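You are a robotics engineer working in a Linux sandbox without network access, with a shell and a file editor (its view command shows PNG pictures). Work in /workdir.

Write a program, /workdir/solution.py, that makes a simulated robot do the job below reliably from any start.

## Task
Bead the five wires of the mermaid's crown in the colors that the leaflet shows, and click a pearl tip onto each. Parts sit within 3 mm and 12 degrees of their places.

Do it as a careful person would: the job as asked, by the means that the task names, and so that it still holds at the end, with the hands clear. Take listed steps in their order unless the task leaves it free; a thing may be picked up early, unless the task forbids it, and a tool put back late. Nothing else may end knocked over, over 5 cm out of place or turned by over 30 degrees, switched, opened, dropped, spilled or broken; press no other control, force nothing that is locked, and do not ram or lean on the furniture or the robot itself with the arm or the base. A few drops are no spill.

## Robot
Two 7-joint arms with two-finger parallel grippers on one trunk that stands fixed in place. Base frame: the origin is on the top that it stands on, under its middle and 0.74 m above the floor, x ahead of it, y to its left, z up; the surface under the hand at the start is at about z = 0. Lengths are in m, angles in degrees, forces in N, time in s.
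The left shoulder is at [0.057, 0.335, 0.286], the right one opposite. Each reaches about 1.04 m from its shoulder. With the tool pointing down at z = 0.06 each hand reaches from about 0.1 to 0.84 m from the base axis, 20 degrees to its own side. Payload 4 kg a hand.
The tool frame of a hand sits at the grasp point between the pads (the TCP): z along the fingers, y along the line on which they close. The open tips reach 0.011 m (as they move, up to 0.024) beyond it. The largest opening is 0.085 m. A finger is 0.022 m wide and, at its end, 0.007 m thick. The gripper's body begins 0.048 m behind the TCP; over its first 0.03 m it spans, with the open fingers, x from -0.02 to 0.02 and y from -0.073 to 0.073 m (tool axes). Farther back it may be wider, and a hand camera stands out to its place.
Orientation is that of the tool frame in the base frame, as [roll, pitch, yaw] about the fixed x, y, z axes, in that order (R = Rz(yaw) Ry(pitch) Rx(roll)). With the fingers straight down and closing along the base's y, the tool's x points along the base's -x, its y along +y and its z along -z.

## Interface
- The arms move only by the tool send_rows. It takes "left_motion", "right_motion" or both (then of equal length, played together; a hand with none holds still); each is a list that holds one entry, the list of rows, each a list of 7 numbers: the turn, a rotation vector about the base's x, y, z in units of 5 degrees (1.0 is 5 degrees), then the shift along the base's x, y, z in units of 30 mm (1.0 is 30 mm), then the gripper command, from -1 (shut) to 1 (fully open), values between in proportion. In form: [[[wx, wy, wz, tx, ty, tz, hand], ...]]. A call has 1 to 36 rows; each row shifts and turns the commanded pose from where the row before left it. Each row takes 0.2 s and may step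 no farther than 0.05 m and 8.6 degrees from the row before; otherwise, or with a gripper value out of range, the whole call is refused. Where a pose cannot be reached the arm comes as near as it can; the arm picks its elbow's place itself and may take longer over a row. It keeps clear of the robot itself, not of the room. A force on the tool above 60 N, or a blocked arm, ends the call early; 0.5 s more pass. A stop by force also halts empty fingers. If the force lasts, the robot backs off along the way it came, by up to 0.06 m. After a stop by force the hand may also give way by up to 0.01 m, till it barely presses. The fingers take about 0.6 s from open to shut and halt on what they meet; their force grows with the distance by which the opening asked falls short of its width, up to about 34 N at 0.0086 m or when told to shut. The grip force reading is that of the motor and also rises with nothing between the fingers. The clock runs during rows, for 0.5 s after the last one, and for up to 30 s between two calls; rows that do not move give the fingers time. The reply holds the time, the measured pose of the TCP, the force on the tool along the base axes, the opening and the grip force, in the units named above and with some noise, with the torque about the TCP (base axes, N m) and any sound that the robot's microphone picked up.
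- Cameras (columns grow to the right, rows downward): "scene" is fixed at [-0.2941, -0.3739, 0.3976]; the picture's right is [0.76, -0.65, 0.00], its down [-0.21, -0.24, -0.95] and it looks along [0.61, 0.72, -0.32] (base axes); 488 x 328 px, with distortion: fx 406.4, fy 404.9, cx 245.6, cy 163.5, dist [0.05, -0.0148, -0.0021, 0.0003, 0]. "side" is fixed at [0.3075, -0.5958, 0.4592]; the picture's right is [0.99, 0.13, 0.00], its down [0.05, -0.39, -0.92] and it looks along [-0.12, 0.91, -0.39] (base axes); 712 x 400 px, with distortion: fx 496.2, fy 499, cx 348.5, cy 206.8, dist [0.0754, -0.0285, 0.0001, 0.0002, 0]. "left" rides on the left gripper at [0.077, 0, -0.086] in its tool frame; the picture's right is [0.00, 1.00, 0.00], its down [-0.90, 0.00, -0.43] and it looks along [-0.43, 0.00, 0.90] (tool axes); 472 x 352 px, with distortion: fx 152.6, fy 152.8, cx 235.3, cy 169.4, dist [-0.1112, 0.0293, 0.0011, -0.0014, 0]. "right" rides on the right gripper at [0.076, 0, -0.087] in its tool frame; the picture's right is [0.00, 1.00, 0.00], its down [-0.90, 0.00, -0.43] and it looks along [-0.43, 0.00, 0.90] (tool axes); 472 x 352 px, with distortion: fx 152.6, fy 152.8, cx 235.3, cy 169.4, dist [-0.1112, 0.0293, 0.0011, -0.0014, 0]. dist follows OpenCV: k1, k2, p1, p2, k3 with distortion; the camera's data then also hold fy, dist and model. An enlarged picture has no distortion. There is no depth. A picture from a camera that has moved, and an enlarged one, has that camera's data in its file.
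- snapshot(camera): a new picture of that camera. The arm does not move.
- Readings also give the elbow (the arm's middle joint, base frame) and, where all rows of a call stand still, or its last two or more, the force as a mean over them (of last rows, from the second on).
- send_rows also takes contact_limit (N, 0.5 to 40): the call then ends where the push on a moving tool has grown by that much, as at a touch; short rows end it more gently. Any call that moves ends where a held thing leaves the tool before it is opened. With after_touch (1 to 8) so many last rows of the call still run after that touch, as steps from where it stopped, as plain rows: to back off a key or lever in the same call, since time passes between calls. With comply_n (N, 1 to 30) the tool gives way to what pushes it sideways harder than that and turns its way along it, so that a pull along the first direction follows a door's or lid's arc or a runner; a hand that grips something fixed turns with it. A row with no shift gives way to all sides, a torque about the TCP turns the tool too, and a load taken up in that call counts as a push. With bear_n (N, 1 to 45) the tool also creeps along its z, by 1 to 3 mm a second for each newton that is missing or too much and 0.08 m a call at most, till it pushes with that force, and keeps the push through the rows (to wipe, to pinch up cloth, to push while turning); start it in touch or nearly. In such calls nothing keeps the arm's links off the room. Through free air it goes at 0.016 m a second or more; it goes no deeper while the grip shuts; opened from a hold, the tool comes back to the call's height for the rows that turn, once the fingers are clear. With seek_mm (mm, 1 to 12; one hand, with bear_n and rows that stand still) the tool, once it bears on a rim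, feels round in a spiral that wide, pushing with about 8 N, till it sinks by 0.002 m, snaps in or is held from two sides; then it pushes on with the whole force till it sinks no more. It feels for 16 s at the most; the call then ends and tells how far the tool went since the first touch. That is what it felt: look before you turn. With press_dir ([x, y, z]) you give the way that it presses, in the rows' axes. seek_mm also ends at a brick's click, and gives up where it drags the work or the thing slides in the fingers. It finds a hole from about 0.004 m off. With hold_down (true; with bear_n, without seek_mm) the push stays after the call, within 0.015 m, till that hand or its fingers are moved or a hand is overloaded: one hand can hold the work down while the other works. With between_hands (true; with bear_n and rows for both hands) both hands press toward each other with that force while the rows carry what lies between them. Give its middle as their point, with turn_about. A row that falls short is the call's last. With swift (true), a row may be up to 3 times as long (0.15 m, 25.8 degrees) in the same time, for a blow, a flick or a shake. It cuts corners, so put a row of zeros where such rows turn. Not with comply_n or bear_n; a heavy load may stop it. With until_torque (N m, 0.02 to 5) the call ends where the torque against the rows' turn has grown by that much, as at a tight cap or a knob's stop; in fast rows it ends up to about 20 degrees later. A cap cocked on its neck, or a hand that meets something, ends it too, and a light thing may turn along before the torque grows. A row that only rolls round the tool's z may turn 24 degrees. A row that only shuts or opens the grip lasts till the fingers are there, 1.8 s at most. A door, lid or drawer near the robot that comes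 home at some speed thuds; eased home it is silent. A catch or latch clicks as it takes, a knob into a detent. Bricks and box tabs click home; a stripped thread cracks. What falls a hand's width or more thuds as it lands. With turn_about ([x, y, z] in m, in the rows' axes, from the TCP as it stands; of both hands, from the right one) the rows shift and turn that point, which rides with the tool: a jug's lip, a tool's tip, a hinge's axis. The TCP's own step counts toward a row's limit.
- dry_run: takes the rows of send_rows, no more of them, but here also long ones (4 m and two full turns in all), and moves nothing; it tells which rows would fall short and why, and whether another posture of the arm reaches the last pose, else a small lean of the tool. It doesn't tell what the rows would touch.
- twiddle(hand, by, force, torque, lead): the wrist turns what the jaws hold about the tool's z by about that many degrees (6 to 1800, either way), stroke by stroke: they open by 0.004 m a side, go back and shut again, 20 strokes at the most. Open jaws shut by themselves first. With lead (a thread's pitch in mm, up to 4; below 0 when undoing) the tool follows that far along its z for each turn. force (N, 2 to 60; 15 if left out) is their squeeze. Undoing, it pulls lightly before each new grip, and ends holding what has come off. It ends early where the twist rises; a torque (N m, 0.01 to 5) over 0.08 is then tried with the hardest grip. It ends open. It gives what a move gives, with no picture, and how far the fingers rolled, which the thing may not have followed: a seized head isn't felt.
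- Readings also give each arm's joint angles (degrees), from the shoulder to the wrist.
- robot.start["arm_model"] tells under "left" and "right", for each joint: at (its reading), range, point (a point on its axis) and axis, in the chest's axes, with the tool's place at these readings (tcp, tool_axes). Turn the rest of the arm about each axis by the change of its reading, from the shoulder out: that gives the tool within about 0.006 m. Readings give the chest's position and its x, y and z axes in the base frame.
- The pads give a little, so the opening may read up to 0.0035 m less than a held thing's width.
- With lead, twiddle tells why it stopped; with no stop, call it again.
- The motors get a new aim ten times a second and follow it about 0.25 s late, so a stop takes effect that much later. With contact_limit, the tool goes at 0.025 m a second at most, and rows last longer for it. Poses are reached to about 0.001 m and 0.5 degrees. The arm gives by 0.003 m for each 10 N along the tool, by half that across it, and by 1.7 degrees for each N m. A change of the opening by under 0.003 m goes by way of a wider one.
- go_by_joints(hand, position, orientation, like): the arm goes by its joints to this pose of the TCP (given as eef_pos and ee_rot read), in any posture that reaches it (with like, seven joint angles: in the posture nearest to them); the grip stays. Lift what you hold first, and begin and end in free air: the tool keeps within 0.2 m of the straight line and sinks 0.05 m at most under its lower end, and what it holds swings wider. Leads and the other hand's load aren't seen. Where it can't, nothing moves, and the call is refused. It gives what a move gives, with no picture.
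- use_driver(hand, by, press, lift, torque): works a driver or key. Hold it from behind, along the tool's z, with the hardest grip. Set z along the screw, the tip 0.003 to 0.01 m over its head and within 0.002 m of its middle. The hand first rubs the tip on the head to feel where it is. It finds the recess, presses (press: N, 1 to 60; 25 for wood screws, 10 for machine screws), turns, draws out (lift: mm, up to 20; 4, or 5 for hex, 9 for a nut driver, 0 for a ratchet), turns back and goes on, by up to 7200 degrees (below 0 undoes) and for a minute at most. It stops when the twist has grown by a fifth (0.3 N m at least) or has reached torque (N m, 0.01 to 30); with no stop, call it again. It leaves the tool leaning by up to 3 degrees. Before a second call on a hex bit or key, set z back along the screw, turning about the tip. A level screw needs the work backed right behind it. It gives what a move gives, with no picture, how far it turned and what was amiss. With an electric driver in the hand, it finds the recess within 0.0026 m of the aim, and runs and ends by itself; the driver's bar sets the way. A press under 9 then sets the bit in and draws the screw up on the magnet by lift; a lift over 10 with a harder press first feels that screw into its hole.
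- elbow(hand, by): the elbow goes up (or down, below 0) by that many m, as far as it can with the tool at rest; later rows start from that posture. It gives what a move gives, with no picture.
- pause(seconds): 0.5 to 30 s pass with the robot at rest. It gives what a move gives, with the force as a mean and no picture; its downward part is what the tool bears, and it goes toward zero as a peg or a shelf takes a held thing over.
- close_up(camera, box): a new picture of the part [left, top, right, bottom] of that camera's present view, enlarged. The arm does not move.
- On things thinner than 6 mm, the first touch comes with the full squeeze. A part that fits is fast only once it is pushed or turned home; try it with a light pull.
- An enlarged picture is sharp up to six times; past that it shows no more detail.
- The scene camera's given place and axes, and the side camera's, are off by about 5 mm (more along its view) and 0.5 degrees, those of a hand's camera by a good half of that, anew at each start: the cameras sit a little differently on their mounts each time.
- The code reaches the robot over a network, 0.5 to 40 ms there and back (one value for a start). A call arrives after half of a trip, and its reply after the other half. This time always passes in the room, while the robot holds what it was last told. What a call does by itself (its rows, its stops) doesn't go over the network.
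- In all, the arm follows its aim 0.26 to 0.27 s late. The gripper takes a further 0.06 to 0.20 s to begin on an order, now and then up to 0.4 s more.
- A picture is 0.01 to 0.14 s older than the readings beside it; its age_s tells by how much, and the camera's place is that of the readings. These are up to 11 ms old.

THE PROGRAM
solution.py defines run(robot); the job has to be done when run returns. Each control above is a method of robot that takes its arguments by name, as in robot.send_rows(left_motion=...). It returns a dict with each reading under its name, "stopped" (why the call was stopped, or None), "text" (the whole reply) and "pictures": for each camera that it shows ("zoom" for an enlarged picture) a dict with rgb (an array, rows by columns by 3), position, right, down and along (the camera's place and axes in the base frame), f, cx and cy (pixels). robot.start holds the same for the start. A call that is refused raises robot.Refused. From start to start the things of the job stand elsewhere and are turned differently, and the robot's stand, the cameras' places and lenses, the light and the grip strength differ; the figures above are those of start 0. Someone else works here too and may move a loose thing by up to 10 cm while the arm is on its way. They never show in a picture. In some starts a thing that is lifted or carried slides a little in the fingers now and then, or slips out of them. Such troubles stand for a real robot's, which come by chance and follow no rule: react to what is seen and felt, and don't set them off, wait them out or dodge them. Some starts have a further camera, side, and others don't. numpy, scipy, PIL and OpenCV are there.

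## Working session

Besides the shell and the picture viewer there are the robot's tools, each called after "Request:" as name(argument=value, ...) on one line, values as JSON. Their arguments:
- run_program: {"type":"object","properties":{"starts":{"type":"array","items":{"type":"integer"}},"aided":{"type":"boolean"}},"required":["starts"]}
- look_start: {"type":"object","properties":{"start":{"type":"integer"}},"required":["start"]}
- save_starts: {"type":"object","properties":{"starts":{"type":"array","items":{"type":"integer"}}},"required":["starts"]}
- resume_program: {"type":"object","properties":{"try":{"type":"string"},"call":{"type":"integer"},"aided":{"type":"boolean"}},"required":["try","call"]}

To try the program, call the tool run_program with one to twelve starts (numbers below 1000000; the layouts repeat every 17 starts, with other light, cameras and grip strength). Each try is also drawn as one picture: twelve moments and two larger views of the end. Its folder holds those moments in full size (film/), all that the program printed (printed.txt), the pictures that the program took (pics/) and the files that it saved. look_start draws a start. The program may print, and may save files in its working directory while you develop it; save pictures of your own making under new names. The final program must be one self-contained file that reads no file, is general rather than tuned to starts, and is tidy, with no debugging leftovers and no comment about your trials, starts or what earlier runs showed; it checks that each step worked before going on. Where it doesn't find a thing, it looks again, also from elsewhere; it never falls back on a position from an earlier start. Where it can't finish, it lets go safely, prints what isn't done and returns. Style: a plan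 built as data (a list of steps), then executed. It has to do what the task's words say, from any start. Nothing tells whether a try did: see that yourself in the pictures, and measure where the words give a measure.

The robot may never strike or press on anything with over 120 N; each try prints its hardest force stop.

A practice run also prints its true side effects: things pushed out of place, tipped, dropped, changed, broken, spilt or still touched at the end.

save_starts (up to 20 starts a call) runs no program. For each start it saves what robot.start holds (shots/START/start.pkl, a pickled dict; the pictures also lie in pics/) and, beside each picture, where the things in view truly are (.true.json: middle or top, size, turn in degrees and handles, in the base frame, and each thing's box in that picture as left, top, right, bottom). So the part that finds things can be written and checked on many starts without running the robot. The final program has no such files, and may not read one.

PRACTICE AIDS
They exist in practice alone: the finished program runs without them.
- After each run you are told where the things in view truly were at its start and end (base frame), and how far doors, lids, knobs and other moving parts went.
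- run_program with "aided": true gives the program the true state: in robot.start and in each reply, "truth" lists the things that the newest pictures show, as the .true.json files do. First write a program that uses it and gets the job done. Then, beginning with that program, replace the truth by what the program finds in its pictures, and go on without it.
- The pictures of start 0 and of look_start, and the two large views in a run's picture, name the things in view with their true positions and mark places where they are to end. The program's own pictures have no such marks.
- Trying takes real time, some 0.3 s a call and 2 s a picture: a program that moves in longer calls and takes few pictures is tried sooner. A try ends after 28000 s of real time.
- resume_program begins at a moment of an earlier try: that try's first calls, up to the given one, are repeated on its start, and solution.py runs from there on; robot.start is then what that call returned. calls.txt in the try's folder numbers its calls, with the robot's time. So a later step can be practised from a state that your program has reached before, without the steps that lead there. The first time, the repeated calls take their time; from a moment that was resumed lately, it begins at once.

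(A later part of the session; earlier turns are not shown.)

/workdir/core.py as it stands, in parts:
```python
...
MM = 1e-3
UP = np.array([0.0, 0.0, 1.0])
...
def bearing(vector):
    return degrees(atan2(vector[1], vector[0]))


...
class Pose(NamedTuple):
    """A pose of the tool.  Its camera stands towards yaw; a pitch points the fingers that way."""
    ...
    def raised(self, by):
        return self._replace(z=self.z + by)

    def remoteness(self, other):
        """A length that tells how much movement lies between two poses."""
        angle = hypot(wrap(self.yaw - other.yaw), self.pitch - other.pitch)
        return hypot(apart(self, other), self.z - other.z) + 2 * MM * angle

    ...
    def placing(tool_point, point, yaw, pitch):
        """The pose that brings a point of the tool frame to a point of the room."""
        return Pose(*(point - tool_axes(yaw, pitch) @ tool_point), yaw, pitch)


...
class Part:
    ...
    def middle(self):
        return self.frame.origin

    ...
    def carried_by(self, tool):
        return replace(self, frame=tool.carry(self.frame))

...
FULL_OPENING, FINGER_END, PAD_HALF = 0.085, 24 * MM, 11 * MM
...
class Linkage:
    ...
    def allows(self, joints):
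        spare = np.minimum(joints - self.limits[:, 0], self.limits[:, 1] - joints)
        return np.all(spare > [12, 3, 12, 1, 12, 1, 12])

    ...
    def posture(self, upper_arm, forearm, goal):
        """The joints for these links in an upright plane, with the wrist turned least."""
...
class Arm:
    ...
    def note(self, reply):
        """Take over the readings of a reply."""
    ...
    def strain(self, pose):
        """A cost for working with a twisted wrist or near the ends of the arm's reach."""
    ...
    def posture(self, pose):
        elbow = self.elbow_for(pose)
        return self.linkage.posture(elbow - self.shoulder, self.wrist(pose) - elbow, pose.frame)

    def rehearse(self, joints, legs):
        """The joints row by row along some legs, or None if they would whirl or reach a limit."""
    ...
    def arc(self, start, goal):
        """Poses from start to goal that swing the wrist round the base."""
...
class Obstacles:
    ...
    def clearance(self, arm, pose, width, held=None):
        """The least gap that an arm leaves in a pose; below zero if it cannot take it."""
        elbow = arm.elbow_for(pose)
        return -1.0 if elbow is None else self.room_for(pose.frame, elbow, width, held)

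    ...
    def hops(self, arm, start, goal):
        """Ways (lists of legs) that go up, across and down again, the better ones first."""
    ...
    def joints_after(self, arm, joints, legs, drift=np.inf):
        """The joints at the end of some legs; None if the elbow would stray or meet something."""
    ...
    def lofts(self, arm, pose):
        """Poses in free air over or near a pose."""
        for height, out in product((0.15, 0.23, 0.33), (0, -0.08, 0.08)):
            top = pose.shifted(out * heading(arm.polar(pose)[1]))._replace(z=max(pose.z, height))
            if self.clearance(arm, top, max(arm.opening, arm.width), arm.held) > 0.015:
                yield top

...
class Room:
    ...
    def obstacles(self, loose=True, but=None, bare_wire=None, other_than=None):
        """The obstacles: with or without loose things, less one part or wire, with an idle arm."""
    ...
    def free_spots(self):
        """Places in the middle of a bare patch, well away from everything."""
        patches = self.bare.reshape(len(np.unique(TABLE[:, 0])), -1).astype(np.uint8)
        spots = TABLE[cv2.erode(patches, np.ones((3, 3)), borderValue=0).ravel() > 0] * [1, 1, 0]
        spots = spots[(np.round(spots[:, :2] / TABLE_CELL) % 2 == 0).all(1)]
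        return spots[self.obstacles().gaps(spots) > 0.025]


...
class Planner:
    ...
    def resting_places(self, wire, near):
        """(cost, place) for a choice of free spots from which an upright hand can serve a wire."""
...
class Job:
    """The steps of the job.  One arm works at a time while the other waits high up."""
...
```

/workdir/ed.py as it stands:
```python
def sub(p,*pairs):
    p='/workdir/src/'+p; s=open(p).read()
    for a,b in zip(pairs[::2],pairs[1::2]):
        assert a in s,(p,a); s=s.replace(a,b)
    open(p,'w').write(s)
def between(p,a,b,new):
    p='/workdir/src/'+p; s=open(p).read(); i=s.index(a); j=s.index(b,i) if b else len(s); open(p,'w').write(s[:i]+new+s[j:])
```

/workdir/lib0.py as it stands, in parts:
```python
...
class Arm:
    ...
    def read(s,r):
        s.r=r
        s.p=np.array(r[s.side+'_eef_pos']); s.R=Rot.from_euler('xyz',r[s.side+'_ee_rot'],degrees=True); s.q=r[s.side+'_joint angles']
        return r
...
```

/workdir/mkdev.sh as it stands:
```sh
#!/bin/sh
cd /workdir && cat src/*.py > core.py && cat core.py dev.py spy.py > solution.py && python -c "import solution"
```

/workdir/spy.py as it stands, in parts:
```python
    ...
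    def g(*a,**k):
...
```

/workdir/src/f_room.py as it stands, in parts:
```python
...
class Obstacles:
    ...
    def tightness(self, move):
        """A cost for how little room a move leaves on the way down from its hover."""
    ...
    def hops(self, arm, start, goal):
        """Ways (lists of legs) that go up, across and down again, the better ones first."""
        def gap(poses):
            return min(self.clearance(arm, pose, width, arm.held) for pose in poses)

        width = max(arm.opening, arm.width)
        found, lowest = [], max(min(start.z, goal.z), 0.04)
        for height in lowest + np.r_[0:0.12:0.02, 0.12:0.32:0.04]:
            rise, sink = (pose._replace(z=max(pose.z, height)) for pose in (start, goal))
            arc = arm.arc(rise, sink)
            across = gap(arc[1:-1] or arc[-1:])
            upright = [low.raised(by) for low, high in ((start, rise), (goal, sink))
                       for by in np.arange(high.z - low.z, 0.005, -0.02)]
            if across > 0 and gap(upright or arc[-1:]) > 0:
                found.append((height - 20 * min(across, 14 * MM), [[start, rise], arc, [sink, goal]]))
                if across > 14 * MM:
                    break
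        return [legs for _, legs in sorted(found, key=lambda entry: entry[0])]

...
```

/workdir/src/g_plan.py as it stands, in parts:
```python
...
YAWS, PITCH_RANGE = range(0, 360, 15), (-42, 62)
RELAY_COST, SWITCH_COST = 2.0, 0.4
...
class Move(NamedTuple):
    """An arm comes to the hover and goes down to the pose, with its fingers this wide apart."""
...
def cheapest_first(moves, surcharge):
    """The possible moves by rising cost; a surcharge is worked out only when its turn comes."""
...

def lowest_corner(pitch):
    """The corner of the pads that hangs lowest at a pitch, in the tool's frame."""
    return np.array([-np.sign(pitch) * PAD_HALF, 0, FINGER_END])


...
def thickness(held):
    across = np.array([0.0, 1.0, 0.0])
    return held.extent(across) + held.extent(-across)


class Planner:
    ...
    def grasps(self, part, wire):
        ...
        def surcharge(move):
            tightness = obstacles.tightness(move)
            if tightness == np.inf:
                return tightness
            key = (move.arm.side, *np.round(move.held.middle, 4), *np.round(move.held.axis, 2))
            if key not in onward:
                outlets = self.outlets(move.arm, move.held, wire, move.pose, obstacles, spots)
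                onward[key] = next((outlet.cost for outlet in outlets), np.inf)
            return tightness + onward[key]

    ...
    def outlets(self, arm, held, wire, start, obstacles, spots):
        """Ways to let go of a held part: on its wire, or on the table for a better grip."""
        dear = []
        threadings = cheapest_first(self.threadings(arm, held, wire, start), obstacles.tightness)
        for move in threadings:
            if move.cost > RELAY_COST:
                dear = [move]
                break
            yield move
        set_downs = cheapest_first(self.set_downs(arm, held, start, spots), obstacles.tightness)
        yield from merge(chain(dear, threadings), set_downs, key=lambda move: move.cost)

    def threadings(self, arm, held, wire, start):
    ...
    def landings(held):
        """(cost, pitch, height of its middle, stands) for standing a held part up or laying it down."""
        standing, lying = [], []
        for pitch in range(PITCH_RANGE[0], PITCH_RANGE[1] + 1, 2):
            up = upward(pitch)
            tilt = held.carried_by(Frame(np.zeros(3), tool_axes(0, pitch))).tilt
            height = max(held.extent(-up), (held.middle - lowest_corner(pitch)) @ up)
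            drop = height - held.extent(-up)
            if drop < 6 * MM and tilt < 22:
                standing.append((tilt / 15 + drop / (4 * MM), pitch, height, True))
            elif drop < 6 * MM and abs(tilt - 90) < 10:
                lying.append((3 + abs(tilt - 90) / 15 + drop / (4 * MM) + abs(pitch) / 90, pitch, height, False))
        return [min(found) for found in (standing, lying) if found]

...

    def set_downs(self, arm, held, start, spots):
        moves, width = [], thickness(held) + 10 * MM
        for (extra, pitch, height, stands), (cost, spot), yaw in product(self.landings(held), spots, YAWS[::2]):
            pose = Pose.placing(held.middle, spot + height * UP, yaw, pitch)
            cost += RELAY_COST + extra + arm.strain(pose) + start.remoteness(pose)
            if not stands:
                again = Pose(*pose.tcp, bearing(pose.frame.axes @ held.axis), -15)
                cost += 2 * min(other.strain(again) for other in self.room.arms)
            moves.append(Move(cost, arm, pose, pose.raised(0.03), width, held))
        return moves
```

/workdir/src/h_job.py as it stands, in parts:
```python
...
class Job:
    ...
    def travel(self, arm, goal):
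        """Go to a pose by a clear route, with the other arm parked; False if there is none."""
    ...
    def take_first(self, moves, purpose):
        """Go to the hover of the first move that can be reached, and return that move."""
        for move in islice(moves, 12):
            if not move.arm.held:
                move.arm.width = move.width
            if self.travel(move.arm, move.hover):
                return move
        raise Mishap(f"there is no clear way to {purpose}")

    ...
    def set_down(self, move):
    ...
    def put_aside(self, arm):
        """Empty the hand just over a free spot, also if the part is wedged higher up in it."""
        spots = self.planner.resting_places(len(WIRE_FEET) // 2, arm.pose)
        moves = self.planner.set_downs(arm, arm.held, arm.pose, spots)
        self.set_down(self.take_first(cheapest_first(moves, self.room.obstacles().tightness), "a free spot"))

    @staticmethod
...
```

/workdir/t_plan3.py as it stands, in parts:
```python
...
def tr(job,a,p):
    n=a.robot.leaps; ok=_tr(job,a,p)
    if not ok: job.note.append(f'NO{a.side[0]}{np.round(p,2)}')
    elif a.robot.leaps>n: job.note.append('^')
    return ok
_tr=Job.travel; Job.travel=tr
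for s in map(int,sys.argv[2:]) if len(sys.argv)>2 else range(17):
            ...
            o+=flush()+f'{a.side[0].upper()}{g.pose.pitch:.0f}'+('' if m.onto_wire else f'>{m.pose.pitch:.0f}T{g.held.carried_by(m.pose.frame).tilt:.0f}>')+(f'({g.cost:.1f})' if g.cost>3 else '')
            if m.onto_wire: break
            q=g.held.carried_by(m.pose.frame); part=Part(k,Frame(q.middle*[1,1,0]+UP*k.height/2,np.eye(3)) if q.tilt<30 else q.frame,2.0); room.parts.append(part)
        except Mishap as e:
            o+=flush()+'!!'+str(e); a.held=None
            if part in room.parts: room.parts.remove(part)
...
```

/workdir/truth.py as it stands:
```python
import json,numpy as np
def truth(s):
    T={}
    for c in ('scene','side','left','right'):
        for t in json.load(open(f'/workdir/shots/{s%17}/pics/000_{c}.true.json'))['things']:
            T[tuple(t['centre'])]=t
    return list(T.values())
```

```bash
cd /workdir; cat > t9.py <<'E'
import sys; src=open('t_plan3.py').read()
src=src.replace("    if not ok: job.note.append(","    if not ok: why(job,a,p)\n    if not ok: job.note.append(")
src=src.replace("_tr=Job.travel;",'''def why(job,a,p):
    O=job.room.obstacles(other_than=a)
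    print('  why',a.side,np.round(a.pose,3),np.round(p,3),'q',a.joints.astype(int),'want',a.posture(p).astype(int),'hops',len(O.hops(a,a.pose,p)),'clr',round(O.clearance(a,p,max(a.width,a.opening),a.held),4))
    for top in O.lofts(a,p):
        q=a.posture(top); d=O.hops(a,top,p)[:1]
        print('     loft',np.round(top,2),q.astype(int),a.linkage.allows(q),len(d),d and a.rehearse(q,d[0]) is not None,d and O.joints_after(a,q,d[0],.1) is not None)
_tr=Job.travel;''')
exec(src)
E
python t9.py 0 13 2>&1 | cut -c1-220 | head -40; python - <<'E'
from truth import truth
for t in truth(16): print(t['name'],t['centre'],t['tilt']) if 'pearl' in t['name'] else 0
E
```

```text
  why left [  0.181  -0.351   0.089  60.    -30.   ] [  0.172  -0.367   0.057 240.     40.   ] q [  70   51    1   75  -38   39 -102] want [ 67  55   0  80 -64  34 104] hops 0 clr -0.0072
     loft [  0.2   -0.44   0.15 240.    40.  ] [ 67  57   0  55 -42  48  75] True 0 [] []
     loft [  0.2   -0.44   0.23 240.    40.  ] [ 67  53   0  49 -37  56  67] True 0 [] []
     loft [  0.2   -0.44   0.33 240.    40.  ] [ 67  52   0  33 -32  70  56] True 0 [] []
  why left [  0.181  -0.351   0.089  60.    -30.   ] [  0.172  -0.367   0.057  60.    -40.   ] q [  70   51    1   75  -38   39 -102] want [ 67  55   0  80 -64  34 -75] hops 0 clr -0.0072
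     loft [  0.2   -0.44   0.15  60.   -40.  ] [  67   57    0   55  -42   48 -104] True 0 [] []
     loft [  0.2   -0.44   0.23  60.   -40.  ] [  67   53    0   49  -37   56 -112] True 0 [] []
     loft [  0.2   -0.44   0.33  60.   -40.  ] [  67   52    0   33  -32   70 -123] True 0 [] []
  why left [  0.181  -0.351   0.089  60.    -30.   ] [  0.17   -0.37    0.057 240.     40.   ] q [  70   51    1   75  -38   39 -102] want [ 68  56   0  79 -64  34 103] hops 0 clr -0.0104
     loft [  0.2   -0.44   0.15 240.    40.  ] [ 68  58   0  54 -42  48  75] True 0 [] []
     loft [  0.2   -0.44   0.23 240.    40.  ] [ 68  53   0  48 -37  56  66] True 0 [] []
     loft [  0.2   -0.44   0.33 240.    40.  ] [ 68  52   0  32 -32  70  56] True 0 [] []
  why left [  0.181  -0.351   0.089  60.    -30.   ] [  0.172  -0.367   0.057 240.     40.   ] q [  70   51    1   75  -38   39 -102] want [ 67  55   0  80 -64  34 104] hops 0 clr -0.0072
     loft [  0.2   -0.44   0.15 240.    40.  ] [ 67  57   0  55 -42  48  75] True 0 [] []
     loft [  0.2   -0.44   0.23 240.    40.  ] [ 67  53   0  49 -37  56  67] True 0 [] []
     loft [  0.2   -0.44   0.33 240.    40.  ] [ 67  52   0  33 -32  70  56] True 0 [] []
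  why left [  0.181  -0.351   0.089  60.    -30.   ] [  0.17   -0.37    0.058  60.    -32.   ] q [  70   51    1   75  -38   39 -102] want [ 70  55   0  73 -43  35 -98] hops 0 clr -0.0087
     loft [  0.2   -0.45   0.15  60.   -32.  ] [  70   60    0   44  -28   56 -118] True 0 [] []
     loft [  0.2   -0.45   0.23  60.   -32.  ] [  70   57    0   35  -25   66 -124] True 0 [] []
  why left [  0.181  -0.351   0.089  60.    -30.   ] [  0.17   -0.37    0.057  60.    -40.   ] q [  70   51    1   75  -38   39 -102] want [ 68  56   0  79 -64  34 -76] hops 0 clr -0.0104
     loft [  0.2   -0.44   0.15  60.   -40.  ] [  68   58    0   54  -42   48 -104] True 0 [] []
     loft [  0.2   -0.44   0.23  60.   -40.  ] [  68   53    0   48  -37   56 -113] True 0 [] []
     loft [  0.2   -0.44   0.33  60.   -40.  ] [  68   52    0   32  -32   70 -123] True 0 [] []
  why left [  0.181  -0.351   0.089  60.    -30.   ] [  0.172  -0.367   0.057  60.    -40.   ] q [  70   51    1   75  -38   39 -102] want [ 67  55   0  80 -64  34 -75] hops 0 clr -0.0072
     loft [  0.2   -0.44   0.15  60.   -40.  ] [  67   57    0   55  -42   48 -104] True 0 [] []
     loft [  0.2   -0.44   0.23  60.   -40.  ] [  67   53    0   49  -37   56 -112] True 0 [] []
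     loft [  0.2   -0.44   0.33  60.   -40.  ] [  67   52    0   33  -32   70 -123] True 0 [] []
  why left [  0.181  -0.351   0.089  60.    -30.   ] [  0.17   -0.37    0.057 240.     40.   ] q [  70   51    1   75  -38   39 -102] want [ 68  56   0  79 -64  34 103] hops 0 clr -0.0104
     loft [  0.2   -0.44   0.15 240.    40.  ] [ 68  58   0  54 -42  48  75] True 0 [] []
     loft [  0.2   -0.44   0.23 240.    40.  ] [ 68  53   0  48 -37  56  66] True 0 [] []
     loft [  0.2   -0.44   0.33 240.    40.  ] [ 68  52   0  32 -32  70  56] True 0 [] []
  why left [  0.181  -0.351   0.089  60.    -30.   ] [  0.17   -0.37    0.057  60.    -40.   ] q [  70   51    1   75  -38   39 -102] want [ 68  56   0  79 -64  34 -76] hops 0 clr -0.0104
     loft [  0.2   -0.44   0.15  60.   -40.  ] [  68   58    0   54  -42   48 -104] True 0 [] []
     loft [  0.2   -0.44   0.23  60.   -40.  ] [  68   53    0   48  -37   56 -113] True 0 [] []
     loft [  0.2   -0.44   0.33  60.   -40.  ] [  68   52    0   32  -32   70 -123] True 0 [] []
  why left [  0.181  -0.351   0.089  60.    -30.   ] [  0.17   -0.37    0.058  60.    -32.   ] q [  70   51    1   75  -38   39 -102] want [ 70  55   0  73 -43  35 -98] hops 0 clr -0.0087
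     loft [  0.2   -0.45   0.15  60.   -32.  ] [  70   60    0   44  -28   56 -118] True 0 [] []
     loft [  0.2   -0.45   0.23  60.   -32.  ] [  70   57    0   35  -25   66 -124] True 0 [] []
13 38s sim426 init cal7^^ cal7^^^ survey pu^^^NOl[  0.17  -0.37   0.06 240.    40.  ]NOl[  0.17  -0.37   0.06  60.   -40.  ]NOl[  0.17  -0.37   0.06 240.    40.  ]NOl[  0.17  -0.37   0.06 240.    40.  ]NOl[  0.17  -0.37 
pearl tip [0.217, 0.447, 0.007] 88
pearl tip [0.487, 0.427, 0.009] 0
pearl tip [0.228, 0.33, 0.009] 0
pearl tip [0.323, -0.092, 0.009] 0
```

```bash
cd /workdir; cat > t9.py <<'E'
import sys; src=open('t_plan3.py').read()
src=src.replace("            if m.onto_wire: break\n","            if m.onto_wire: break\n            print(a.side,'grasp',np.round(g.pose,3),'down',np.round(m.pose,3),'axis',round(bearing(g.held.carried_by(m.pose.frame).axis)),round(m.cost,2)); \n            if it==1: pickle.dump((room.free_spots(),),open('v/fs.pkl','wb')); print(np.round([(c,*p[:2]) for c,p in P.resting_places(w,a.pose)],2).tolist()); sys.exit()\n")
exec(src)
E
python t9.py 0 9 10 11 12 13 14 15 16 2>&1 | cut -c1-600 | tail -4
```

```text
15 24s sim462 init cal6 cal5^^^ survey puR0 teR0 ye^^L-16 te^R0 puR0 yeR0 te^^^L-16 ye^R0 puR8 ye^^L-8 pu^L-16 pi^R0 pe^^R0 peR0 peR8 pe^^L0 end
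left grasp [  0.217   0.447   0.028  58.592 -20.   ] down [  0.26    0.141   0.027 270.    -18.   ] axis 90 6.72
left grasp [  0.26    0.14    0.027 270.    -10.   ] down [  0.26    0.14    0.027 270.    -10.   ] axis 90 5.45
[[0.2, 0.26, 0.14], [0.41, 0.36, 0.12], [0.45, 0.2, 0.22], [0.48, 0.18, 0.16], [0.49, 0.2, 0.1], [0.49, 0.3, 0.06], [0.5, 0.24, 0.28], [0.53, 0.42, 0.18], [0.57, 0.42, 0.24], [0.59, 0.42, 0.12], [0.64, 0.36, 0.04], [0.64, 0.14, 0.2], [0.64, 0.18, 0.28], [0.65, 0.26, 0.02], [0.66, 0.14, 0.12], [0.7, 0.24, 0.34], [0.71, 0.16, 0.06], [0.74, 0.32, 0.0], [0.79, 0.12, 0.26], [0.84, 0.18, 0.0]]
```

```bash
cd /workdir; cat ed.py; python - <<'E'
from ed import *
sub('src/f_room.py','''        def gap(poses):
            return min(self.clearance(arm, pose, width, arm.held) for pose in poses)

        width = max(arm.opening, arm.width)
''','''        def gap(poses, width=max(arm.opening, arm.width)):
            return min((self.clearance(arm, pose, width, arm.held) for pose in poses), default=np.inf)

        def upright(low, high):
            return [low.raised(by) for by in np.arange(high.z - low.z, 0.005, -0.02)]

''','''            upright = [low.raised(by) for low, high in ((start, rise), (goal, sink))
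                       for by in np.arange(high.z - low.z, 0.005, -0.02)]
            if across > 0 and gap(upright or arc[-1:]) > 0:
''','''            if across > 0 and gap(upright(start, rise)) > 0 and gap(upright(goal, sink) + [goal], last_width) > 0:
''','''        found, lowest = [], max(min(start.z, goal.z), 0.04)
''','''        found, lowest = [], max(min(start.z, goal.z), 0.04)
        last_width = arm.opening if arm.held else arm.width
''')
sub('src/g_plan.py','''        set_downs = cheapest_first(self.set_downs(arm, held, start, spots), obstacles.tightness)
        yield from merge(chain(dear, threadings), set_downs, key=lambda move: move.cost)
''','''        set_downs = self.set_downs(arm, held, start, obstacles, spots)
        yield from merge(chain(dear, threadings), set_downs, key=lambda move: move.cost)
''','''"""(cost, pitch, height of its middle, stands) for standing a held part up or laying it down."""''','''"""(cost, pitch, height of its middle) for standing a held part up and for laying it down."""''',
'pitch, height, True))','pitch, height))','pitch, height, False))','pitch, height))')
between('src/g_plan.py','    def set_downs(',None,'''    def set_downs(self, arm, held, start, obstacles, spots):
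        """Ways to leave a held part on the table so that it can be taken up again."""
        moves, width = [], thickness(held) + 10 * MM
        for (extra, pitch, height), (cost, spot), yaw in product(self.landings(held), spots, YAWS[::2]):
            pose = Pose.placing(held.middle, spot + height * UP, yaw, pitch)
            cost += RELAY_COST + extra + arm.strain(pose) + start.remoteness(pose)
            moves.append(Move(cost, arm, pose, pose.raised(0.03), width, held))

        def surcharge(move):
            part, cost = held.carried_by(move.pose.frame), obstacles.tightness(move)
            if part.tilt < 30 or cost == np.inf:
                return cost
            again = Pose(*part.middle[:2], FINGER_END + 4 * MM, bearing(part.axis), -20)
            retakes = [Move(2 * other.strain(again), other, again, again.raised(0.03), width)
                       for other in self.room.arms]
            return cost + least_cost(cheapest_first(retakes, obstacles.tightness))

        return cheapest_first(moves, surcharge)
''')
sub('src/g_plan.py','''def lowest_corner(''','''def least_cost(moves):
    return next((move.cost for move in moves), np.inf)


def lowest_corner(''','''                outlets = self.outlets(move.arm, move.held, wire, move.pose, obstacles, spots)
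                onward[key] = next((outlet.cost for outlet in outlets), np.inf)
''','''                onward[key] = least_cost(self.outlets(move.arm, move.held, wire, move.pose, obstacles, spots))
''')
sub('src/h_job.py','''        moves = self.planner.set_downs(arm, arm.held, arm.pose, spots)
        self.set_down(self.take_first(cheapest_first(moves, self.room.obstacles().tightness), "a free spot"))
''','''        moves = self.planner.set_downs(arm, arm.held, arm.pose, self.room.obstacles(), spots)
        self.set_down(self.take_first(moves, "a free spot"))
''','''        for move in islice(moves, 12):
            if not move.arm.held:
                move.arm.width = move.width
            if self.travel(move.arm, move.hover):
                return move
''','''        failed = []
        for move in islice(moves, 60):
            if all(move.arm is not other.arm or move.hover.remoteness(other.hover) > 0.025 for other in failed):
                if not move.arm.held:
                    move.arm.width = move.width
                if self.travel(move.arm, move.hover):
                    return move
                failed.append(move)
''')
E
./mk.sh; (timeout 550 python t_plan3.py 1 0 1 2 3 4 5 6 7 8 > v/p1.txt 2>&1 &) ; timeout 550 python t_plan3.py 0 9 10 11 12 13 14 15 16 > v/p2.txt 2>&1; sleep 60; cut -c1-500 v/p1.txt v/p2.txt | grep -E '!|NO|>|Error'
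```

```text
def sub(p,*pairs):
    p='/workdir/src/'+p; s=open(p).read()
    for a,b in zip(pairs[::2],pairs[1::2]):
        assert a in s,(p,a); s=s.replace(a,b)
    open(p,'w').write(s)
def between(p,a,b,new):
    p='/workdir/src/'+p; s=open(p).read(); i=s.index(a); j=s.index(b,i) if b else len(s); open(p,'w').write(s[:i]+new+s[j:])
0 36s sim464 init cal6 cal5^^^ survey puR0 teR0 yeR0 te^R-16 pu^R0 yeR0 te^^L-16 ye^R0 puL-8 yeL-8 puL0 pi^L-8 peR0 pe^R-15>62T11>(4.0)^R0 peR0 pe^^L0 end
7 52s sim446 init cal7^^ cal7^^^ survey pu^^L8 teL0 yeL0 te^^L50(4.5) pu^R0 yeR-8 teR0 yeR0 puL0 yeL0 puL0 piL-24(3.3) pe^^R-8 peR0 peR0 peNOl[  0.37   0.05   0.05 242.4   60.  ]NOl[  0.37   0.04   0.05 242.4   60.  ]^^L55(3.8) end
9 45s sim434 init cal6 cal5^^^ survey puR-8 teR0 yeR-30 teR0 puR0 yeNOr[  0.2    0.02   0.06 104.75  25.  ]^R20 te^R0 yeR0 pu^^R8 yeL-16 puL0 pi^NOl[ 0.4  -0.03  0.05  7.12 60.  ]NOl[ 0.41 -0.03  0.05  7.12 55.  ]NOl[ 0.41 -0.03  0.05  7.12 60.  ]NOl[ 0.41 -0.03  0.05  7.12 55.  ]^^L50(3.9) pe^L-40 peL-16 peR0 peL0 end
10 31s sim440 init cal6 cal5^^^ survey puR-8 teR16 yeR0 teR24 puR0 yeR0 te^^L-16 ye^R0 puR8 yeL-8 piR0 peR0 pe^NOr[  0.24   0.29   0.06 105.     0.  ]NOr[  0.24   0.29   0.06 120.     0.  ]NOr[  0.24   0.29   0.06 135.     0.  ]NOr[ 0.24  0.29  0.06 90.   -8.  ]NOr[  0.24   0.29   0.06 105.    -8.  ]R8 pe^^^L-8 peL-8 peL0 end
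13 27s sim426 init cal7^^ cal7^^^ survey pu^^^NOl[  0.17  -0.37   0.06 240.    40.  ]NOl[  0.17  -0.37   0.06  60.   -40.  ]NOl[  0.17  -0.37   0.06 240.    40.  ]NOl[  0.17  -0.37   0.06 240.    40.  ]NOl[  0.17  -0.37   0.06  60.   -32.  ]NOl[  0.17  -0.37   0.06  60.   -40.  ]NOl[  0.17  -0.37   0.06  60.   -40.  ]NOl[  0.17  -0.37   0.06 240.    40.  ]NOl[  0.17  -0.37   0.06  60.   -40.  ]NOl[  0.17  -0.37   0.06  60.   -32.  ]!!there is no clear way to grasp te^^^R0 yeL-8 teL0 pu^^R0 yeR-8
14 43s sim430 init cal7^^ cal7^^^ survey pu^^NOl[  0.19  -0.33   0.09  15.   -30.  ]^L-24 teL0 yeL0 teL0 pu^^R60 yeL0 teL0 yeL0 puL0 yeL0 puL0 piL-8 peR0 peR0 peR0 peR0 end
16 92s sim615 init cal6 cal5^^^ survey puR0 teR0 yeR0 teR8 puR0 ye^R0 teL-16 yeR0 puR0 yeL-8 puL0 piR-24 peR-8 peR0 pe^^^^L-20>-18T90>(7.1)L-10>-10T90>(5.9)L-10>-10T90>(5.9)L-10>-10T90>(5.9) peL-10>-10T90>(5.9)^L-10>-10T90>(5.9)L-10>-10T90>(5.9)L-10>-10T90>(5.9) peL-10>-10T90>(5.9)L-10>-10T90>(5.9)L-10>-10T90>(5.9)L-10>-10T90>(5.9) endTraceback (most recent call last):
  File "<stdin>", line 2, in <module>
  File "/workdir/ed.py", line 2, in sub
    p='/workdir/src/'+p; s=open(p).read()
                           ~~~~^^^
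FileNotFoundError: [Errno 2] No such file or directory: '/workdir/src/src/f_room.py'
```

```bash
cd /workdir; sed -i "s#p='/workdir/src/'+p;#p='/workdir/src/'+p.replace('src/','');#" ed.py; python - <<'E'
from ed import *
sub('src/f_room.py','''        def gap(poses):
            return min(self.clearance(arm, pose, width, arm.held) for pose in poses)

        width = max(arm.opening, arm.width)
''','''        def gap(poses, width=max(arm.opening, arm.width)):
            return min((self.clearance(arm, pose, width, arm.held) for pose in poses), default=np.inf)

        def upright(low, high):
            return [low.raised(by) for by in np.arange(high.z - low.z, 0.005, -0.02)]

''','''            upright = [low.raised(by) for low, high in ((start, rise), (goal, sink))
                       for by in np.arange(high.z - low.z, 0.005, -0.02)]
            if across > 0 and gap(upright or arc[-1:]) > 0:
''','''            if across > 0 and gap(upright(start, rise)) > 0 and gap(upright(goal, sink) + [goal], last_width) > 0:
''','''        found, lowest = [], max(min(start.z, goal.z), 0.04)
''','''        found, lowest = [], max(min(start.z, goal.z), 0.04)
        last_width = arm.opening if arm.held else arm.width
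''')
sub('src/g_plan.py','''        set_downs = cheapest_first(self.set_downs(arm, held, start, spots), obstacles.tightness)
        yield from merge(chain(dear, threadings), set_downs, key=lambda move: move.cost)
''','''        set_downs = self.set_downs(arm, held, start, obstacles, spots)
        yield from merge(chain(dear, threadings), set_downs, key=lambda move: move.cost)
''','''"""(cost, pitch, height of its middle, stands) for standing a held part up or laying it down."""''','''"""(cost, pitch, height of its middle) for standing a held part up and for laying it down."""''',
'pitch, height, True))','pitch, height))','pitch, height, False))','pitch, height))')
between('src/g_plan.py','    def set_downs(',None,'''    def set_downs(self, arm, held, start, obstacles, spots):
        """Ways to leave a held part on the table so that it can be taken up again."""
        moves, width = [], thickness(held) + 10 * MM
        for (extra, pitch, height), (cost, spot), yaw in product(self.landings(held), spots, YAWS[::2]):
            pose = Pose.placing(held.middle, spot + height * UP, yaw, pitch)
            cost += RELAY_COST + extra + arm.strain(pose) + start.remoteness(pose)
            moves.append(Move(cost, arm, pose, pose.raised(0.03), width, held))

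        def surcharge(move):
            part, cost = held.carried_by(move.pose.frame), obstacles.tightness(move)
            if part.tilt < 30 or cost == np.inf:
                return cost
            again = Pose(*part.middle[:2], FINGER_END + 4 * MM, bearing(part.axis), -20)
            retakes = [Move(2 * other.strain(again), other, again, again.raised(0.03), width)
                       for other in self.room.arms]
            return cost + least_cost(cheapest_first(retakes, obstacles.tightness))

        return cheapest_first(moves, surcharge)
''')
sub('src/g_plan.py','''def lowest_corner(''','''def least_cost(moves):
    return next((move.cost for move in moves), np.inf)


def lowest_corner(''','''                outlets = self.outlets(move.arm, move.held, wire, move.pose, obstacles, spots)
                onward[key] = next((outlet.cost for outlet in outlets), np.inf)
''','''                onward[key] = least_cost(self.outlets(move.arm, move.held, wire, move.pose, obstacles, spots))
''')
sub('src/h_job.py','''        moves = self.planner.set_downs(arm, arm.held, arm.pose, spots)
        self.set_down(self.take_first(cheapest_first(moves, self.room.obstacles().tightness), "a free spot"))
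''','''        moves = self.planner.set_downs(arm, arm.held, arm.pose, self.room.obstacles(), spots)
        self.set_down(self.take_first(moves, "a free spot"))
''','''        for move in islice(moves, 12):
            if not move.arm.held:
                move.arm.width = move.width
            if self.travel(move.arm, move.hover):
                return move
''','''        failed = []
        for move in islice(moves, 60):
            if all(move.arm is not other.arm or move.hover.remoteness(other.hover) > 0.025 for other in failed):
                if not move.arm.held:
                    move.arm.width = move.width
                if self.travel(move.arm, move.hover):
                    return move
                failed.append(move)
''')
E
./mk.sh; (timeout 550 python t_plan3.py 2 0 1 2 3 7 9 14 > v/p1.txt 2>&1 &) ; timeout 550 python t_plan3.py 0 9 10 11 12 13 14 15 16 > v/p2.txt 2>&1; sleep 60; cut -c1-500 v/p1.txt v/p2.txt | grep -E '!|NO|>|Error'
```

```text
1 58s sim455 init cal6 cal5^^^ survey puR0 teR0 yeR0 te^^NOl[ 0.27  0.18  0.12 45.   48.  ]L-40(4.6) pu^^R0 yeR0 te^^L-16 ye^R0 puR0 ye^R20 pu^L0 pi^L-8 peR0 peR0 peL-8 pe^L0 end^
7 204s sim513 init cal7^^ cal7^^^ survey pu^^L8 teL0 yeL0 te^L-5>62T21>(4.8)^L0 pu^R0 yeR-8 teR0 yeR0 puL0 yeL0 puL0 piL-24(3.3) pe^^R-8 peR0 peR0 peR0>0T94>(6.4)^^NOl[  0.38   0.09   0.05 270.    55.  ]^R-20>62T12>(5.0)^R0 end
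9 70s sim432 init cal6 cal5^^^ survey puR-8 teR0 yeR-30 teR0 puR0 yeNOr[  0.2    0.02   0.06 104.75  25.  ]R15 teR0 yeR0 pu^^R8 yeL-16 puL0 pi^NOl[ 0.4  -0.03  0.05  7.12 60.  ]^^R60(4.0) peR0 pe^L-40 peL-16 pe^L0 end
10 28s sim446 init cal6 cal5^^^ survey puR-8 teR16 yeR0 teR24 puR0 yeR0 te^^L-16 ye^R0 puR8 yeL-8 piR0 peR0 pe^NOr[  0.24   0.29   0.06 105.     0.  ]NOr[  0.24   0.29   0.06 120.     0.  ]NOr[  0.24   0.29   0.06 135.     0.  ]NOr[ 0.24  0.29  0.06 90.   -8.  ]^R0 pe^L-8 peL-8 peL0 end
14 128s sim430 init cal7^^ cal7^^^ survey pu^^NOl[  0.19  -0.33   0.09  15.   -30.  ]^L-24 teL0 yeL0 teL0 pu^^R60 yeL0 teL0 yeL0 puL0 yeL0 puL0 piL-8 peR0 peR0 peR0 peR0 end
16 87s sim468 init cal6 cal5^^^ survey puR0 teR0 yeR0 teR8 puR0 ye^R0 teL-16 yeR0 puR0 yeL-8 puL0 piR-24 peR-8 peR0 pe^^^L-30>0T88>(7.2)^^R45(4.0) pe^^L0 end
```

```bash
cd /workdir; ./mkdev.sh && echo ok
```

```text
ok
```

Request:
run_program(starts=[0,4,7,9,16], aided=true)

```text
start 0: the program ran to its end; ended at 849 s after 518 calls; force stops 0; side effects: none; picture: runs/013_start0/film.png
truly, at the start (base frame, m): purple bead middle [0.123, 0.171, 0.007], turned -155.0 degrees; teal bead middle [0.179, 0.345, 0.008], turned -61.0 degrees; yellow bead middle [0.385, 0.347, 0.01], turned -146.0 degrees; purple bead middle [0.223, -0.004, 0.012], turned -174.0 degrees; yellow bead middle [0.234, 0.24, 0.005], turned -87.0 degrees; teal bead middle [0.515, 0.497, 0.008], turned 123.0 degrees; yellow bead middle [0.3, 0.31, 0.005], turned 43.0 degrees; pink bead middle [0.192, -0.071, 0.006], turned 51.0 degrees; teal bead middle [0.398, -0.053, 0.013], turned 89.0 degrees; yellow bead middle [0.185, 0.129, 0.005], turned -8.0 degrees; purple bead middle [0.476,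 0.448, 0.012], turned 124.0 degrees; purple bead middle [0.448, 0.43, 0.012], turned 74.0 degrees; pearl tip middle [0.482, 0.403, 0.009], turned -170.0 degrees; pearl tip middle [0.21, 0.173, 0.009], turned -125.0 degrees; pearl tip middle [0.355, 0.011, 0.014], turned 128.0 degrees; pearl tip middle [0.203, 0.071, 0.007], turned -74.0 degrees
truly, at the end (base frame, m): purple bead middle [0.326, 0.267, 0.047], turned -162.0 degrees; teal bead middle [0.295, 0.256, 0.048], turned -39.0 degrees; yellow bead middle [0.277, 0.228, 0.071], turned -132.0 degrees; purple bead middle [0.302, 0.171, 0.047], turned -135.0 degrees; yellow bead middle [0.295, 0.256, 0.061], turned -63.0 degrees; teal bead middle [0.276, 0.228, 0.058], turned 136.0 degrees; yellow bead middle [0.279, 0.195, 0.061], turned 42.0 degrees; pink bead middle [0.277, 0.227, 0.082], turned 84.0 degrees; teal bead middle [0.279, 0.195, 0.048], turned 113.0 degrees; yellow bead middle [0.277, 0.228, 0.045], turned -15.0 degrees; purple bead middle [0.28, 0.194, 0.073], turned 60.0 degrees; purple bead middle [0.295, 0.256, 0.073], turned 55.0 degrees; pearl tip middle [0.295, 0.256, 0.089], turned 175.0 degrees; pearl tip middle [0.279, 0.195, 0.089], turned -111.0 degrees; pearl tip middle [0.326, 0.267, 0.063], turned -142.0 degrees; pearl tip middle [0.302, 0.171, 0.063], turned -112.0 degrees
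The crown is finished.

start 4: the program ran to its end; ended at 767 s after 499 calls; force stops 0; side effects: none; picture: runs/013_start4/film.png
truly, at the start (base frame, m): purple bead middle [0.2, -0.155, 0.007], turned -53.0 degrees; teal bead middle [0.458, 0.249, 0.008], turned -137.0 degrees; yellow bead middle [0.369, -0.38, 0.005], turned -69.0 degrees; purple bead middle [0.035, -0.199, 0.007], turned 28.0 degrees; yellow bead middle [0.136, 0.072, 0.005], turned -65.0 degrees; teal bead middle [0.253, 0.013, 0.008], turned 95.0 degrees; yellow bead middle [0.182, -0.071, 0.005], turned 40.0 degrees; pink bead middle [0.178, -0.006, 0.006], turned 28.0 degrees; teal bead middle [0.151, -0.109, 0.008], turned 154.0 degrees; yellow bead middle [0.097, -0.114, 0.005], turned 129.0 degrees; purple bead middle [0.45, 0.175, 0.012], turned 134.0 degrees; purple bead middle [0.242, 0.21, 0.007], turned -146.0 degrees; pearl tip middle [0.49, 0.223, 0.009], turned -94.0 degrees; pearl tip middle [0.211, 0.263, 0.009], turned 46.0 degrees; pearl tip middle [0.335, 0.229, 0.009], turned 28.0 degrees; pearl tip middle [0.137, -0.156, 0.009], turned 90.0 degrees
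truly, at the end (base frame, m): purple bead middle [0.292, -0.029, 0.073], turned -57.0 degrees; teal bead middle [0.279, -0.09, 0.048], turned 172.0 degrees; yellow bead middle [0.276, -0.056, 0.071], turned -60.0 degrees; purple bead middle [0.323, -0.017, 0.047], turned 23.0 degrees; yellow bead middle [0.293, -0.028, 0.061], turned -55.0 degrees; teal bead middle [0.292, -0.028, 0.048], turned 63.0 degrees; yellow bead middle [0.279, -0.09, 0.061], turned 37.0 degrees; pink bead middle [0.276, -0.057, 0.082], turned 23.0 degrees; teal bead middle [0.275, -0.056, 0.058], turned 133.0 degrees; yellow bead middle [0.276, -0.056, 0.045], turned 109.0 degrees; purple bead middle [0.279, -0.091, 0.073], turned 149.0 degrees; purple bead middle [0.303, -0.113, 0.047], turned -166.0 degrees; pearl tip middle [0.279, -0.09, 0.088], turned -63.0 degrees; pearl tip middle [0.293, -0.029, 0.089], turned 46.0 degrees; pearl tip middle [0.275, -0.057, 0.097], turned 28.0 degrees; pearl tip middle [0.324, -0.017, 0.063], turned 163.0 degrees
The crown is finished.

start 7: the program ran to its end; ended at 1238 s after 846 calls; force stops 0; side effects: none; picture: runs/013_start7/film.png
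truly, at the start (base frame, m): purple bead middle [0.253, -0.358, 0.007], turned 146.0 degrees; teal bead middle [0.215, 0.053, 0.008], turned 149.0 degrees; yellow bead middle [0.188, 0.005, 0.005], turned 48.0 degrees; purple bead middle [0.148, -0.015, 0.007], turned 84.0 degrees; yellow bead middle [0.524, 0.214, 0.005], turned 128.0 degrees; teal bead middle [0.305, 0.035, 0.008], turned 162.0 degrees; yellow bead middle [0.178, -0.048, 0.005], turned -20.0 degrees; pink bead middle [0.137, -0.348, 0.006], turned 155.0 degrees; teal bead middle [0.13, -0.06, 0.008], turned -4.0 degrees; yellow bead middle [0.319, -0.299, 0.01], turned -164.0 degrees; purple bead middle [0.129, 0.16, 0.007], turned 179.0 degrees; purple bead middle [0.122, -0.14, 0.007], turned 95.0 degrees; pearl tip middle [0.102, 0.044, 0.009], turned 126.0 degrees; pearl tip middle [0.242, 0.017, 0.009], turned -30.0 degrees; pearl tip middle [0.362, 0.034, 0.007], turned 173.0 degrees; pearl tip middle [0.443, -0.326, 0.009], turned 143.0 degrees
truly, at the end (base frame, m): purple bead middle [0.321, -0.017, 0.047], turned -156.0 degrees; teal bead middle [0.29, -0.031, 0.048], turned 89.0 degrees; yellow bead middle [0.275, -0.059, 0.045], turned 17.0 degrees; purple bead middle [0.28, -0.093, 0.073], turned 85.0 degrees; yellow bead middle [0.275, -0.059, 0.071], turned 53.0 degrees; teal bead middle [0.275, -0.059, 0.058], turned 39.0 degrees; yellow bead middle [0.29, -0.031, 0.061], turned -22.0 degrees; pink bead middle [0.274, -0.059, 0.082], turned 124.0 degrees; teal bead middle [0.28, -0.092, 0.048], turned 13.0 degrees; yellow bead middle [0.28, -0.093, 0.061], turned -107.0 degrees; purple bead middle [0.304, -0.115, 0.047], turned 118.0 degrees; purple bead middle [0.29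, -0.03, 0.073], turned 94.0 degrees; pearl tip middle [0.291, -0.031, 0.089], turned 99.0 degrees; pearl tip middle [0.274, -0.06, 0.096], turned -42.0 degrees; pearl tip middle [0.297, -0.086, 0.041], turned -44.0 degrees; pearl tip middle [0.28, -0.092, 0.089], turned 173.0 degrees
Mishap in 'mount a pink bead on wire 3': there is no clear way to the pink bead.
Mishap in 'mount a pink bead on wire 3': there is no clear way to the pink bead.
Mishap in 'mount a pink bead on wire 3': there is no clear way to the pink bead.
Mishap in 'mount a pearl tip on wire 4': the pearl tip is not where it was.
Mishap in 'mount a pearl tip on wire 4': the pearl tip is not where it was.
Mishap in 'mount a pearl tip on wire 4': the pearl tip is not on wire 4.
Mishap in 'mount a pearl tip on wire 4': there is no clear way to the pearl tip.
Mishap in 'mount a pearl tip on wire 5': there is no clear way to the pearl tip.
Mishap in 'mount a pearl tip on wire 5': there is no clear way to the pearl tip.
Mishap in 'mount a pearl tip on wire 5': there is no clear way to the pearl tip.
Giving up 'mount a pearl tip on wire 5': no pearl tip is to be found.
Not done: mount a pearl tip on wire 5.

start 9: the program ran to its end; ended at 831 s after 519 calls; force stops 0; side effects: none; picture: runs/013_start9/film.png
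truly, at the start (base frame, m): purple bead middle [0.373, -0.05, 0.012], turned 178.0 degrees; teal bead middle [0.163, 0.23, 0.008], turned -161.0 degrees; yellow bead middle [0.222, 0.275, 0.005], turned 28.0 degrees; purple bead middle [0.138, -0.073, 0.007], turned -29.0 degrees; yellow bead middle [0.221, 0.49, 0.005], turned 95.0 degrees; teal bead middle [0.152, 0.173, 0.008], turned 42.0 degrees; yellow bead middle [0.272, -0.048, 0.008], turned -61.0 degrees; pink bead middle [0.419, -0.029, 0.007], turned -102.0 degrees; teal bead middle [0.262, 0.126, 0.008], turned -176.0 degrees; yellow bead middle [0.204, 0.016, 0.008], turned 11.0 degrees; purple bead middle [0.55, 0.494, 0.007], turned 90.0 degrees; purple bead middle [0.378, 0.303, 0.007], turned -63.0 degrees; pearl tip middle [0.269, 0.554, 0.009], turned 172.0 degrees; pearl tip middle [0.146, 0.496, 0.009], turned 147.0 degrees; pearl tip middle [0.113, 0.402, 0.009], turned 145.0 degrees; pearl tip middle [0.112, 0.113, 0.009], turned -128.0 degrees
truly, at the end (base frame, m): purple bead middle [0.299, 0.172, 0.047], turned -133.0 degrees; teal bead middle [0.279, 0.232, 0.058], turned -127.0 degrees; yellow bead middle [0.28, 0.232, 0.045], turned 2.0 degrees; purple bead middle [0.332, 0.266, 0.047], turned -83.0 degrees; yellow bead middle [0.279, 0.232, 0.071], turned 73.0 degrees; teal bead middle [0.3, 0.258, 0.048], turned 15.0 degrees; yellow bead middle [0.279, 0.199, 0.061], turned -59.0 degrees; pink bead middle [0.279, 0.232, 0.082], turned 116.0 degrees; teal bead middle [0.279, 0.199, 0.048], turned -172.0 degrees; yellow bead middle [0.3, 0.258, 0.061], turned 21.0 degrees; purple bead middle [0.279, 0.199, 0.073], turned 7.0 degrees; purple bead middle [0.3, 0.258, 0.073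], turned -67.0 degrees; pearl tip middle [0.299, 0.172, 0.063], turned 111.0 degrees; pearl tip middle [0.279, 0.198, 0.089], turned 148.0 degrees; pearl tip middle [0.332, 0.266, 0.063], turned 50.0 degrees; pearl tip middle [0.279, 0.231, 0.096], turned -128.0 degrees
Mishap in 'mount a pearl tip on wire 1': the pearl tip is not where it was.
The crown is finished.

start 16: the program ran to its end; ended at 861 s after 526 calls; force stops 0; side effects: none; picture: runs/013_start16/film.png
truly, at the start (base frame, m): purple bead middle [0.282, -0.073, 0.007], turned -150.0 degrees; teal bead middle [0.313, 0.348, 0.008], turned -146.0 degrees; yellow bead middle [0.224, 0.222, 0.005], turned 130.0 degrees; purple bead middle [0.146, 0.085, 0.007], turned -125.0 degrees; yellow bead middle [0.39, 0.492, 0.01], turned -87.0 degrees; teal bead middle [0.35, 0.513, 0.013], turned 108.0 degrees; yellow bead middle [0.171, 0.241, 0.005], turned -55.0 degrees; pink bead middle [0.126, 0.28, 0.006], turned -140.0 degrees; teal bead middle [0.161, -0.054, 0.008], turned 122.0 degrees; yellow bead middle [0.397, -0.011, 0.01], turned -57.0 degrees; purple bead middle [0.193, 0.176, 0.007], turned 62.0 degrees; purple bead middle [0.41, 0.414, 0.012], turned -83.0 degrees; pearl tip middle [0.217, 0.447, 0.007], turned -88.0 degrees; pearl tip middle [0.487, 0.427, 0.009], turned 154.0 degrees; pearl tip middle [0.228, 0.33, 0.009], turned 28.0 degrees; pearl tip middle [0.323, -0.092, 0.009], turned -76.0 degrees
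truly, at the end (base frame, m): purple bead middle [0.323, 0.267, 0.047], turned -151.0 degrees; teal bead middle [0.282, 0.19, 0.048], turned -128.0 degrees; yellow bead middle [0.282, 0.19, 0.061], turned 177.0 degrees; purple bead middle [0.307, 0.17, 0.047], turned -84.0 degrees; yellow bead middle [0.276, 0.223, 0.071], turned -73.0 degrees; teal bead middle [0.276, 0.223, 0.058], turned 132.0 degrees; yellow bead middle [0.292, 0.253, 0.061], turned -26.0 degrees; pink bead middle [0.276, 0.224, 0.082], turned -139.0 degrees; teal bead middle [0.292, 0.253, 0.048], turned 122.0 degrees; yellow bead middle [0.276, 0.224, 0.045], turned -35.0 degrees; purple bead middle [0.292, 0.252, 0.073], turned 61.0 degrees; purple bead middle [0.282, 0.191, 0.073], turned -137.0 degrees; pearl tip middle [0.282, 0.191, 0.089], turned -154.0 degrees; pearl tip middle [0.307, 0.169, 0.063], turned 123.0 degrees; pearl tip middle [0.322, 0.267, 0.063], turned 14.0 degrees; pearl tip middle [0.292, 0.253, 0.089], turned -74.0 degrees
The crown is finished.
```

```bash
cd /workdir; grep -n '========\|!!' runs/013_start7/out.txt | cut -c1-150 | tail -32; tail -1 runs/013_start*/out.txt
```

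```text
220:[311 500s] mount ======== purple bead wire 1
240:[337 539s] mount ======== yellow bead wire 2
259:[360 577s] mount ======== purple bead wire 3
278:[383 607s] mount ======== pink bead wire 2
310:[415 655s] !! take_first Mishap('there is no clear way to the pink bead')
315:[421 660s] mount ======== pink bead wire 2
348:[454 709s] !! take_first Mishap('there is no clear way to the pink bead')
353:[460 714s] mount ======== pink bead wire 2
387:[494 765s] !! take_first Mishap('there is no clear way to the pink bead')
392:[500 770s] mount ======== pink bead wire 2
413:[528 811s] mount ======== pearl tip wire 0
432:[550 840s] mount ======== pearl tip wire 1
451:[571 874s] mount ======== pearl tip wire 2
470:[592 902s] mount ======== pearl tip wire 3
492:[627 970s] !! inspect Mishap('the pearl tip is not where it was')
496:[632 975s] mount ======== pearl tip wire 3
502:[641 986s] !! inspect Mishap('the pearl tip is not where it was')
506:[646 994s] mount ======== pearl tip wire 3
533:[680 1044s] !! mount Mishap('the pearl tip is not on wire 4')
537:[684 1047s] mount ======== pearl tip wire 3
550:[701 1068s] !! take_first Mishap('there is no clear way to the pearl tip')
554:[705 1073s] mount ======== pearl tip wire 3
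582:[738 1120s] mount ======== pearl tip wire 4
586:[744 1129s] !! take_first Mishap('there is no clear way to the pearl tip')
590:[748 1134s] mount ======== pearl tip wire 4
594:[754 1142s] !! take_first Mishap('there is no clear way to the pearl tip')
598:[758 1148s] mount ======== pearl tip wire 4
603:[766 1160s] !! take_first Mishap('there is no clear way to the pearl tip')
607:[770 1166s] mount ======== pearl tip wire 4
642:[836 1227s] !! take_first Mishap('there is no clear way to look over the table')
647:[844 1234s] !! take_first Mishap('there is no clear way to look over the table')
648:[844 1234s] !! fetch Trouble('no pearl tip is to be found')tail: option used in invalid context -- 1
```

```bash
cd /workdir; grep -h 'track_crown' runs/013_start{0,7}/out.txt | cut -d']' -f2- | cut -c17-110 | awk 'NR%2==1'; grep -c UNCLEAR runs/013_start*/out.txt
```

```text
ok [326.4 214.9] az 170.7 shown 0.42 rel 0.90 moved [ 0.1 -0.6] -0.2
ok [326.5 215.5] az 170.9 shown 0.69 rel 0.76 moved [-0.   0.6] 0.2
ok [328.  217.2] az 170.2 shown 0.50 rel 0.63 moved [1.  1.1] -0.3
ok [327.4 216.6] az 169.6 shown 0.67 rel 0.68 moved [ 0.1 -0.3] -0.1
ok [326.9 217.1] az 167.9 shown 0.69 rel 0.69 moved [-0.2  0.2] -1.7
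ok [326.5 216.8] az 166.6 shown 0.74 rel 0.69 moved [-0.3 -0.2] -0.2
ok [325.9 216.8] az 166.0 shown 0.73 rel 0.62 moved [-0.2 -0.4] -0.2
ok [326.1 215.9] az 166.3 shown 0.44 rel 0.81 moved [-0.2 -0.1] -0.0
ok [326.1 215.6] az 166.0 shown 0.70 rel 0.71 moved [-0.3  0.5] 0.1
ok [327.2 215.9] az 166.6 shown 0.55 rel 0.68 moved [0.  0.5] 0.2
ok [326.8 -69.2] az 170.2 shown 0.64 rel 0.83 moved [ 0.6 -1.3] -0.5
ok [327.3 -69.3] az 170.0 shown 0.68 rel 0.74 moved [ 0.8 -0.5] -0.1
ok [328.  -68.9] az 171.8 shown 0.47 rel 0.72 moved [ 0.3 -0.2] 0.8
ok [326.5 -68.2] az 170.7 shown 0.71 rel 0.63 moved [-0.5  0.4] -1.0
ok [328.  -67.2] az 170.4 shown 0.68 rel 0.76 moved [-0.7  0.3] -0.2
ok [328.1 -67. ] az 170.0 shown 0.69 rel 0.66 moved [0.3 0.7] -0.4
ok [328.3 -67.3] az 170.1 shown 0.37 rel 0.67 moved [0.2 0.4] 0.0
ok [327.7 -67.8] az 167.3 shown 0.71 rel 0.66 moved [-0.1  0.1] -0.8
UNCLEAR [326.  -68.5] az 170.6 shown 0.87 rel 0.36 moved [-1.8 -0.4] 3.0
ok [325.1 -68.8] az 170.6 shown 0.78 rel 0.73 moved [-0.  -0.1] -0.0
ok [325.5 -68.9] az 170.3 shown 0.72 rel 0.60 moved [ 0.8 -0.1] -0.2
ok [325.  -68.6] az 170.5 shown 0.72 rel 0.58 moved [ 0.  -0.7] -0.4
runs/013_start0/out.txt:0
runs/013_start16/out.txt:0
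runs/013_start4/out.txt:0
runs/013_start7/out.txt:1
runs/013_start9/out.txt:0
```

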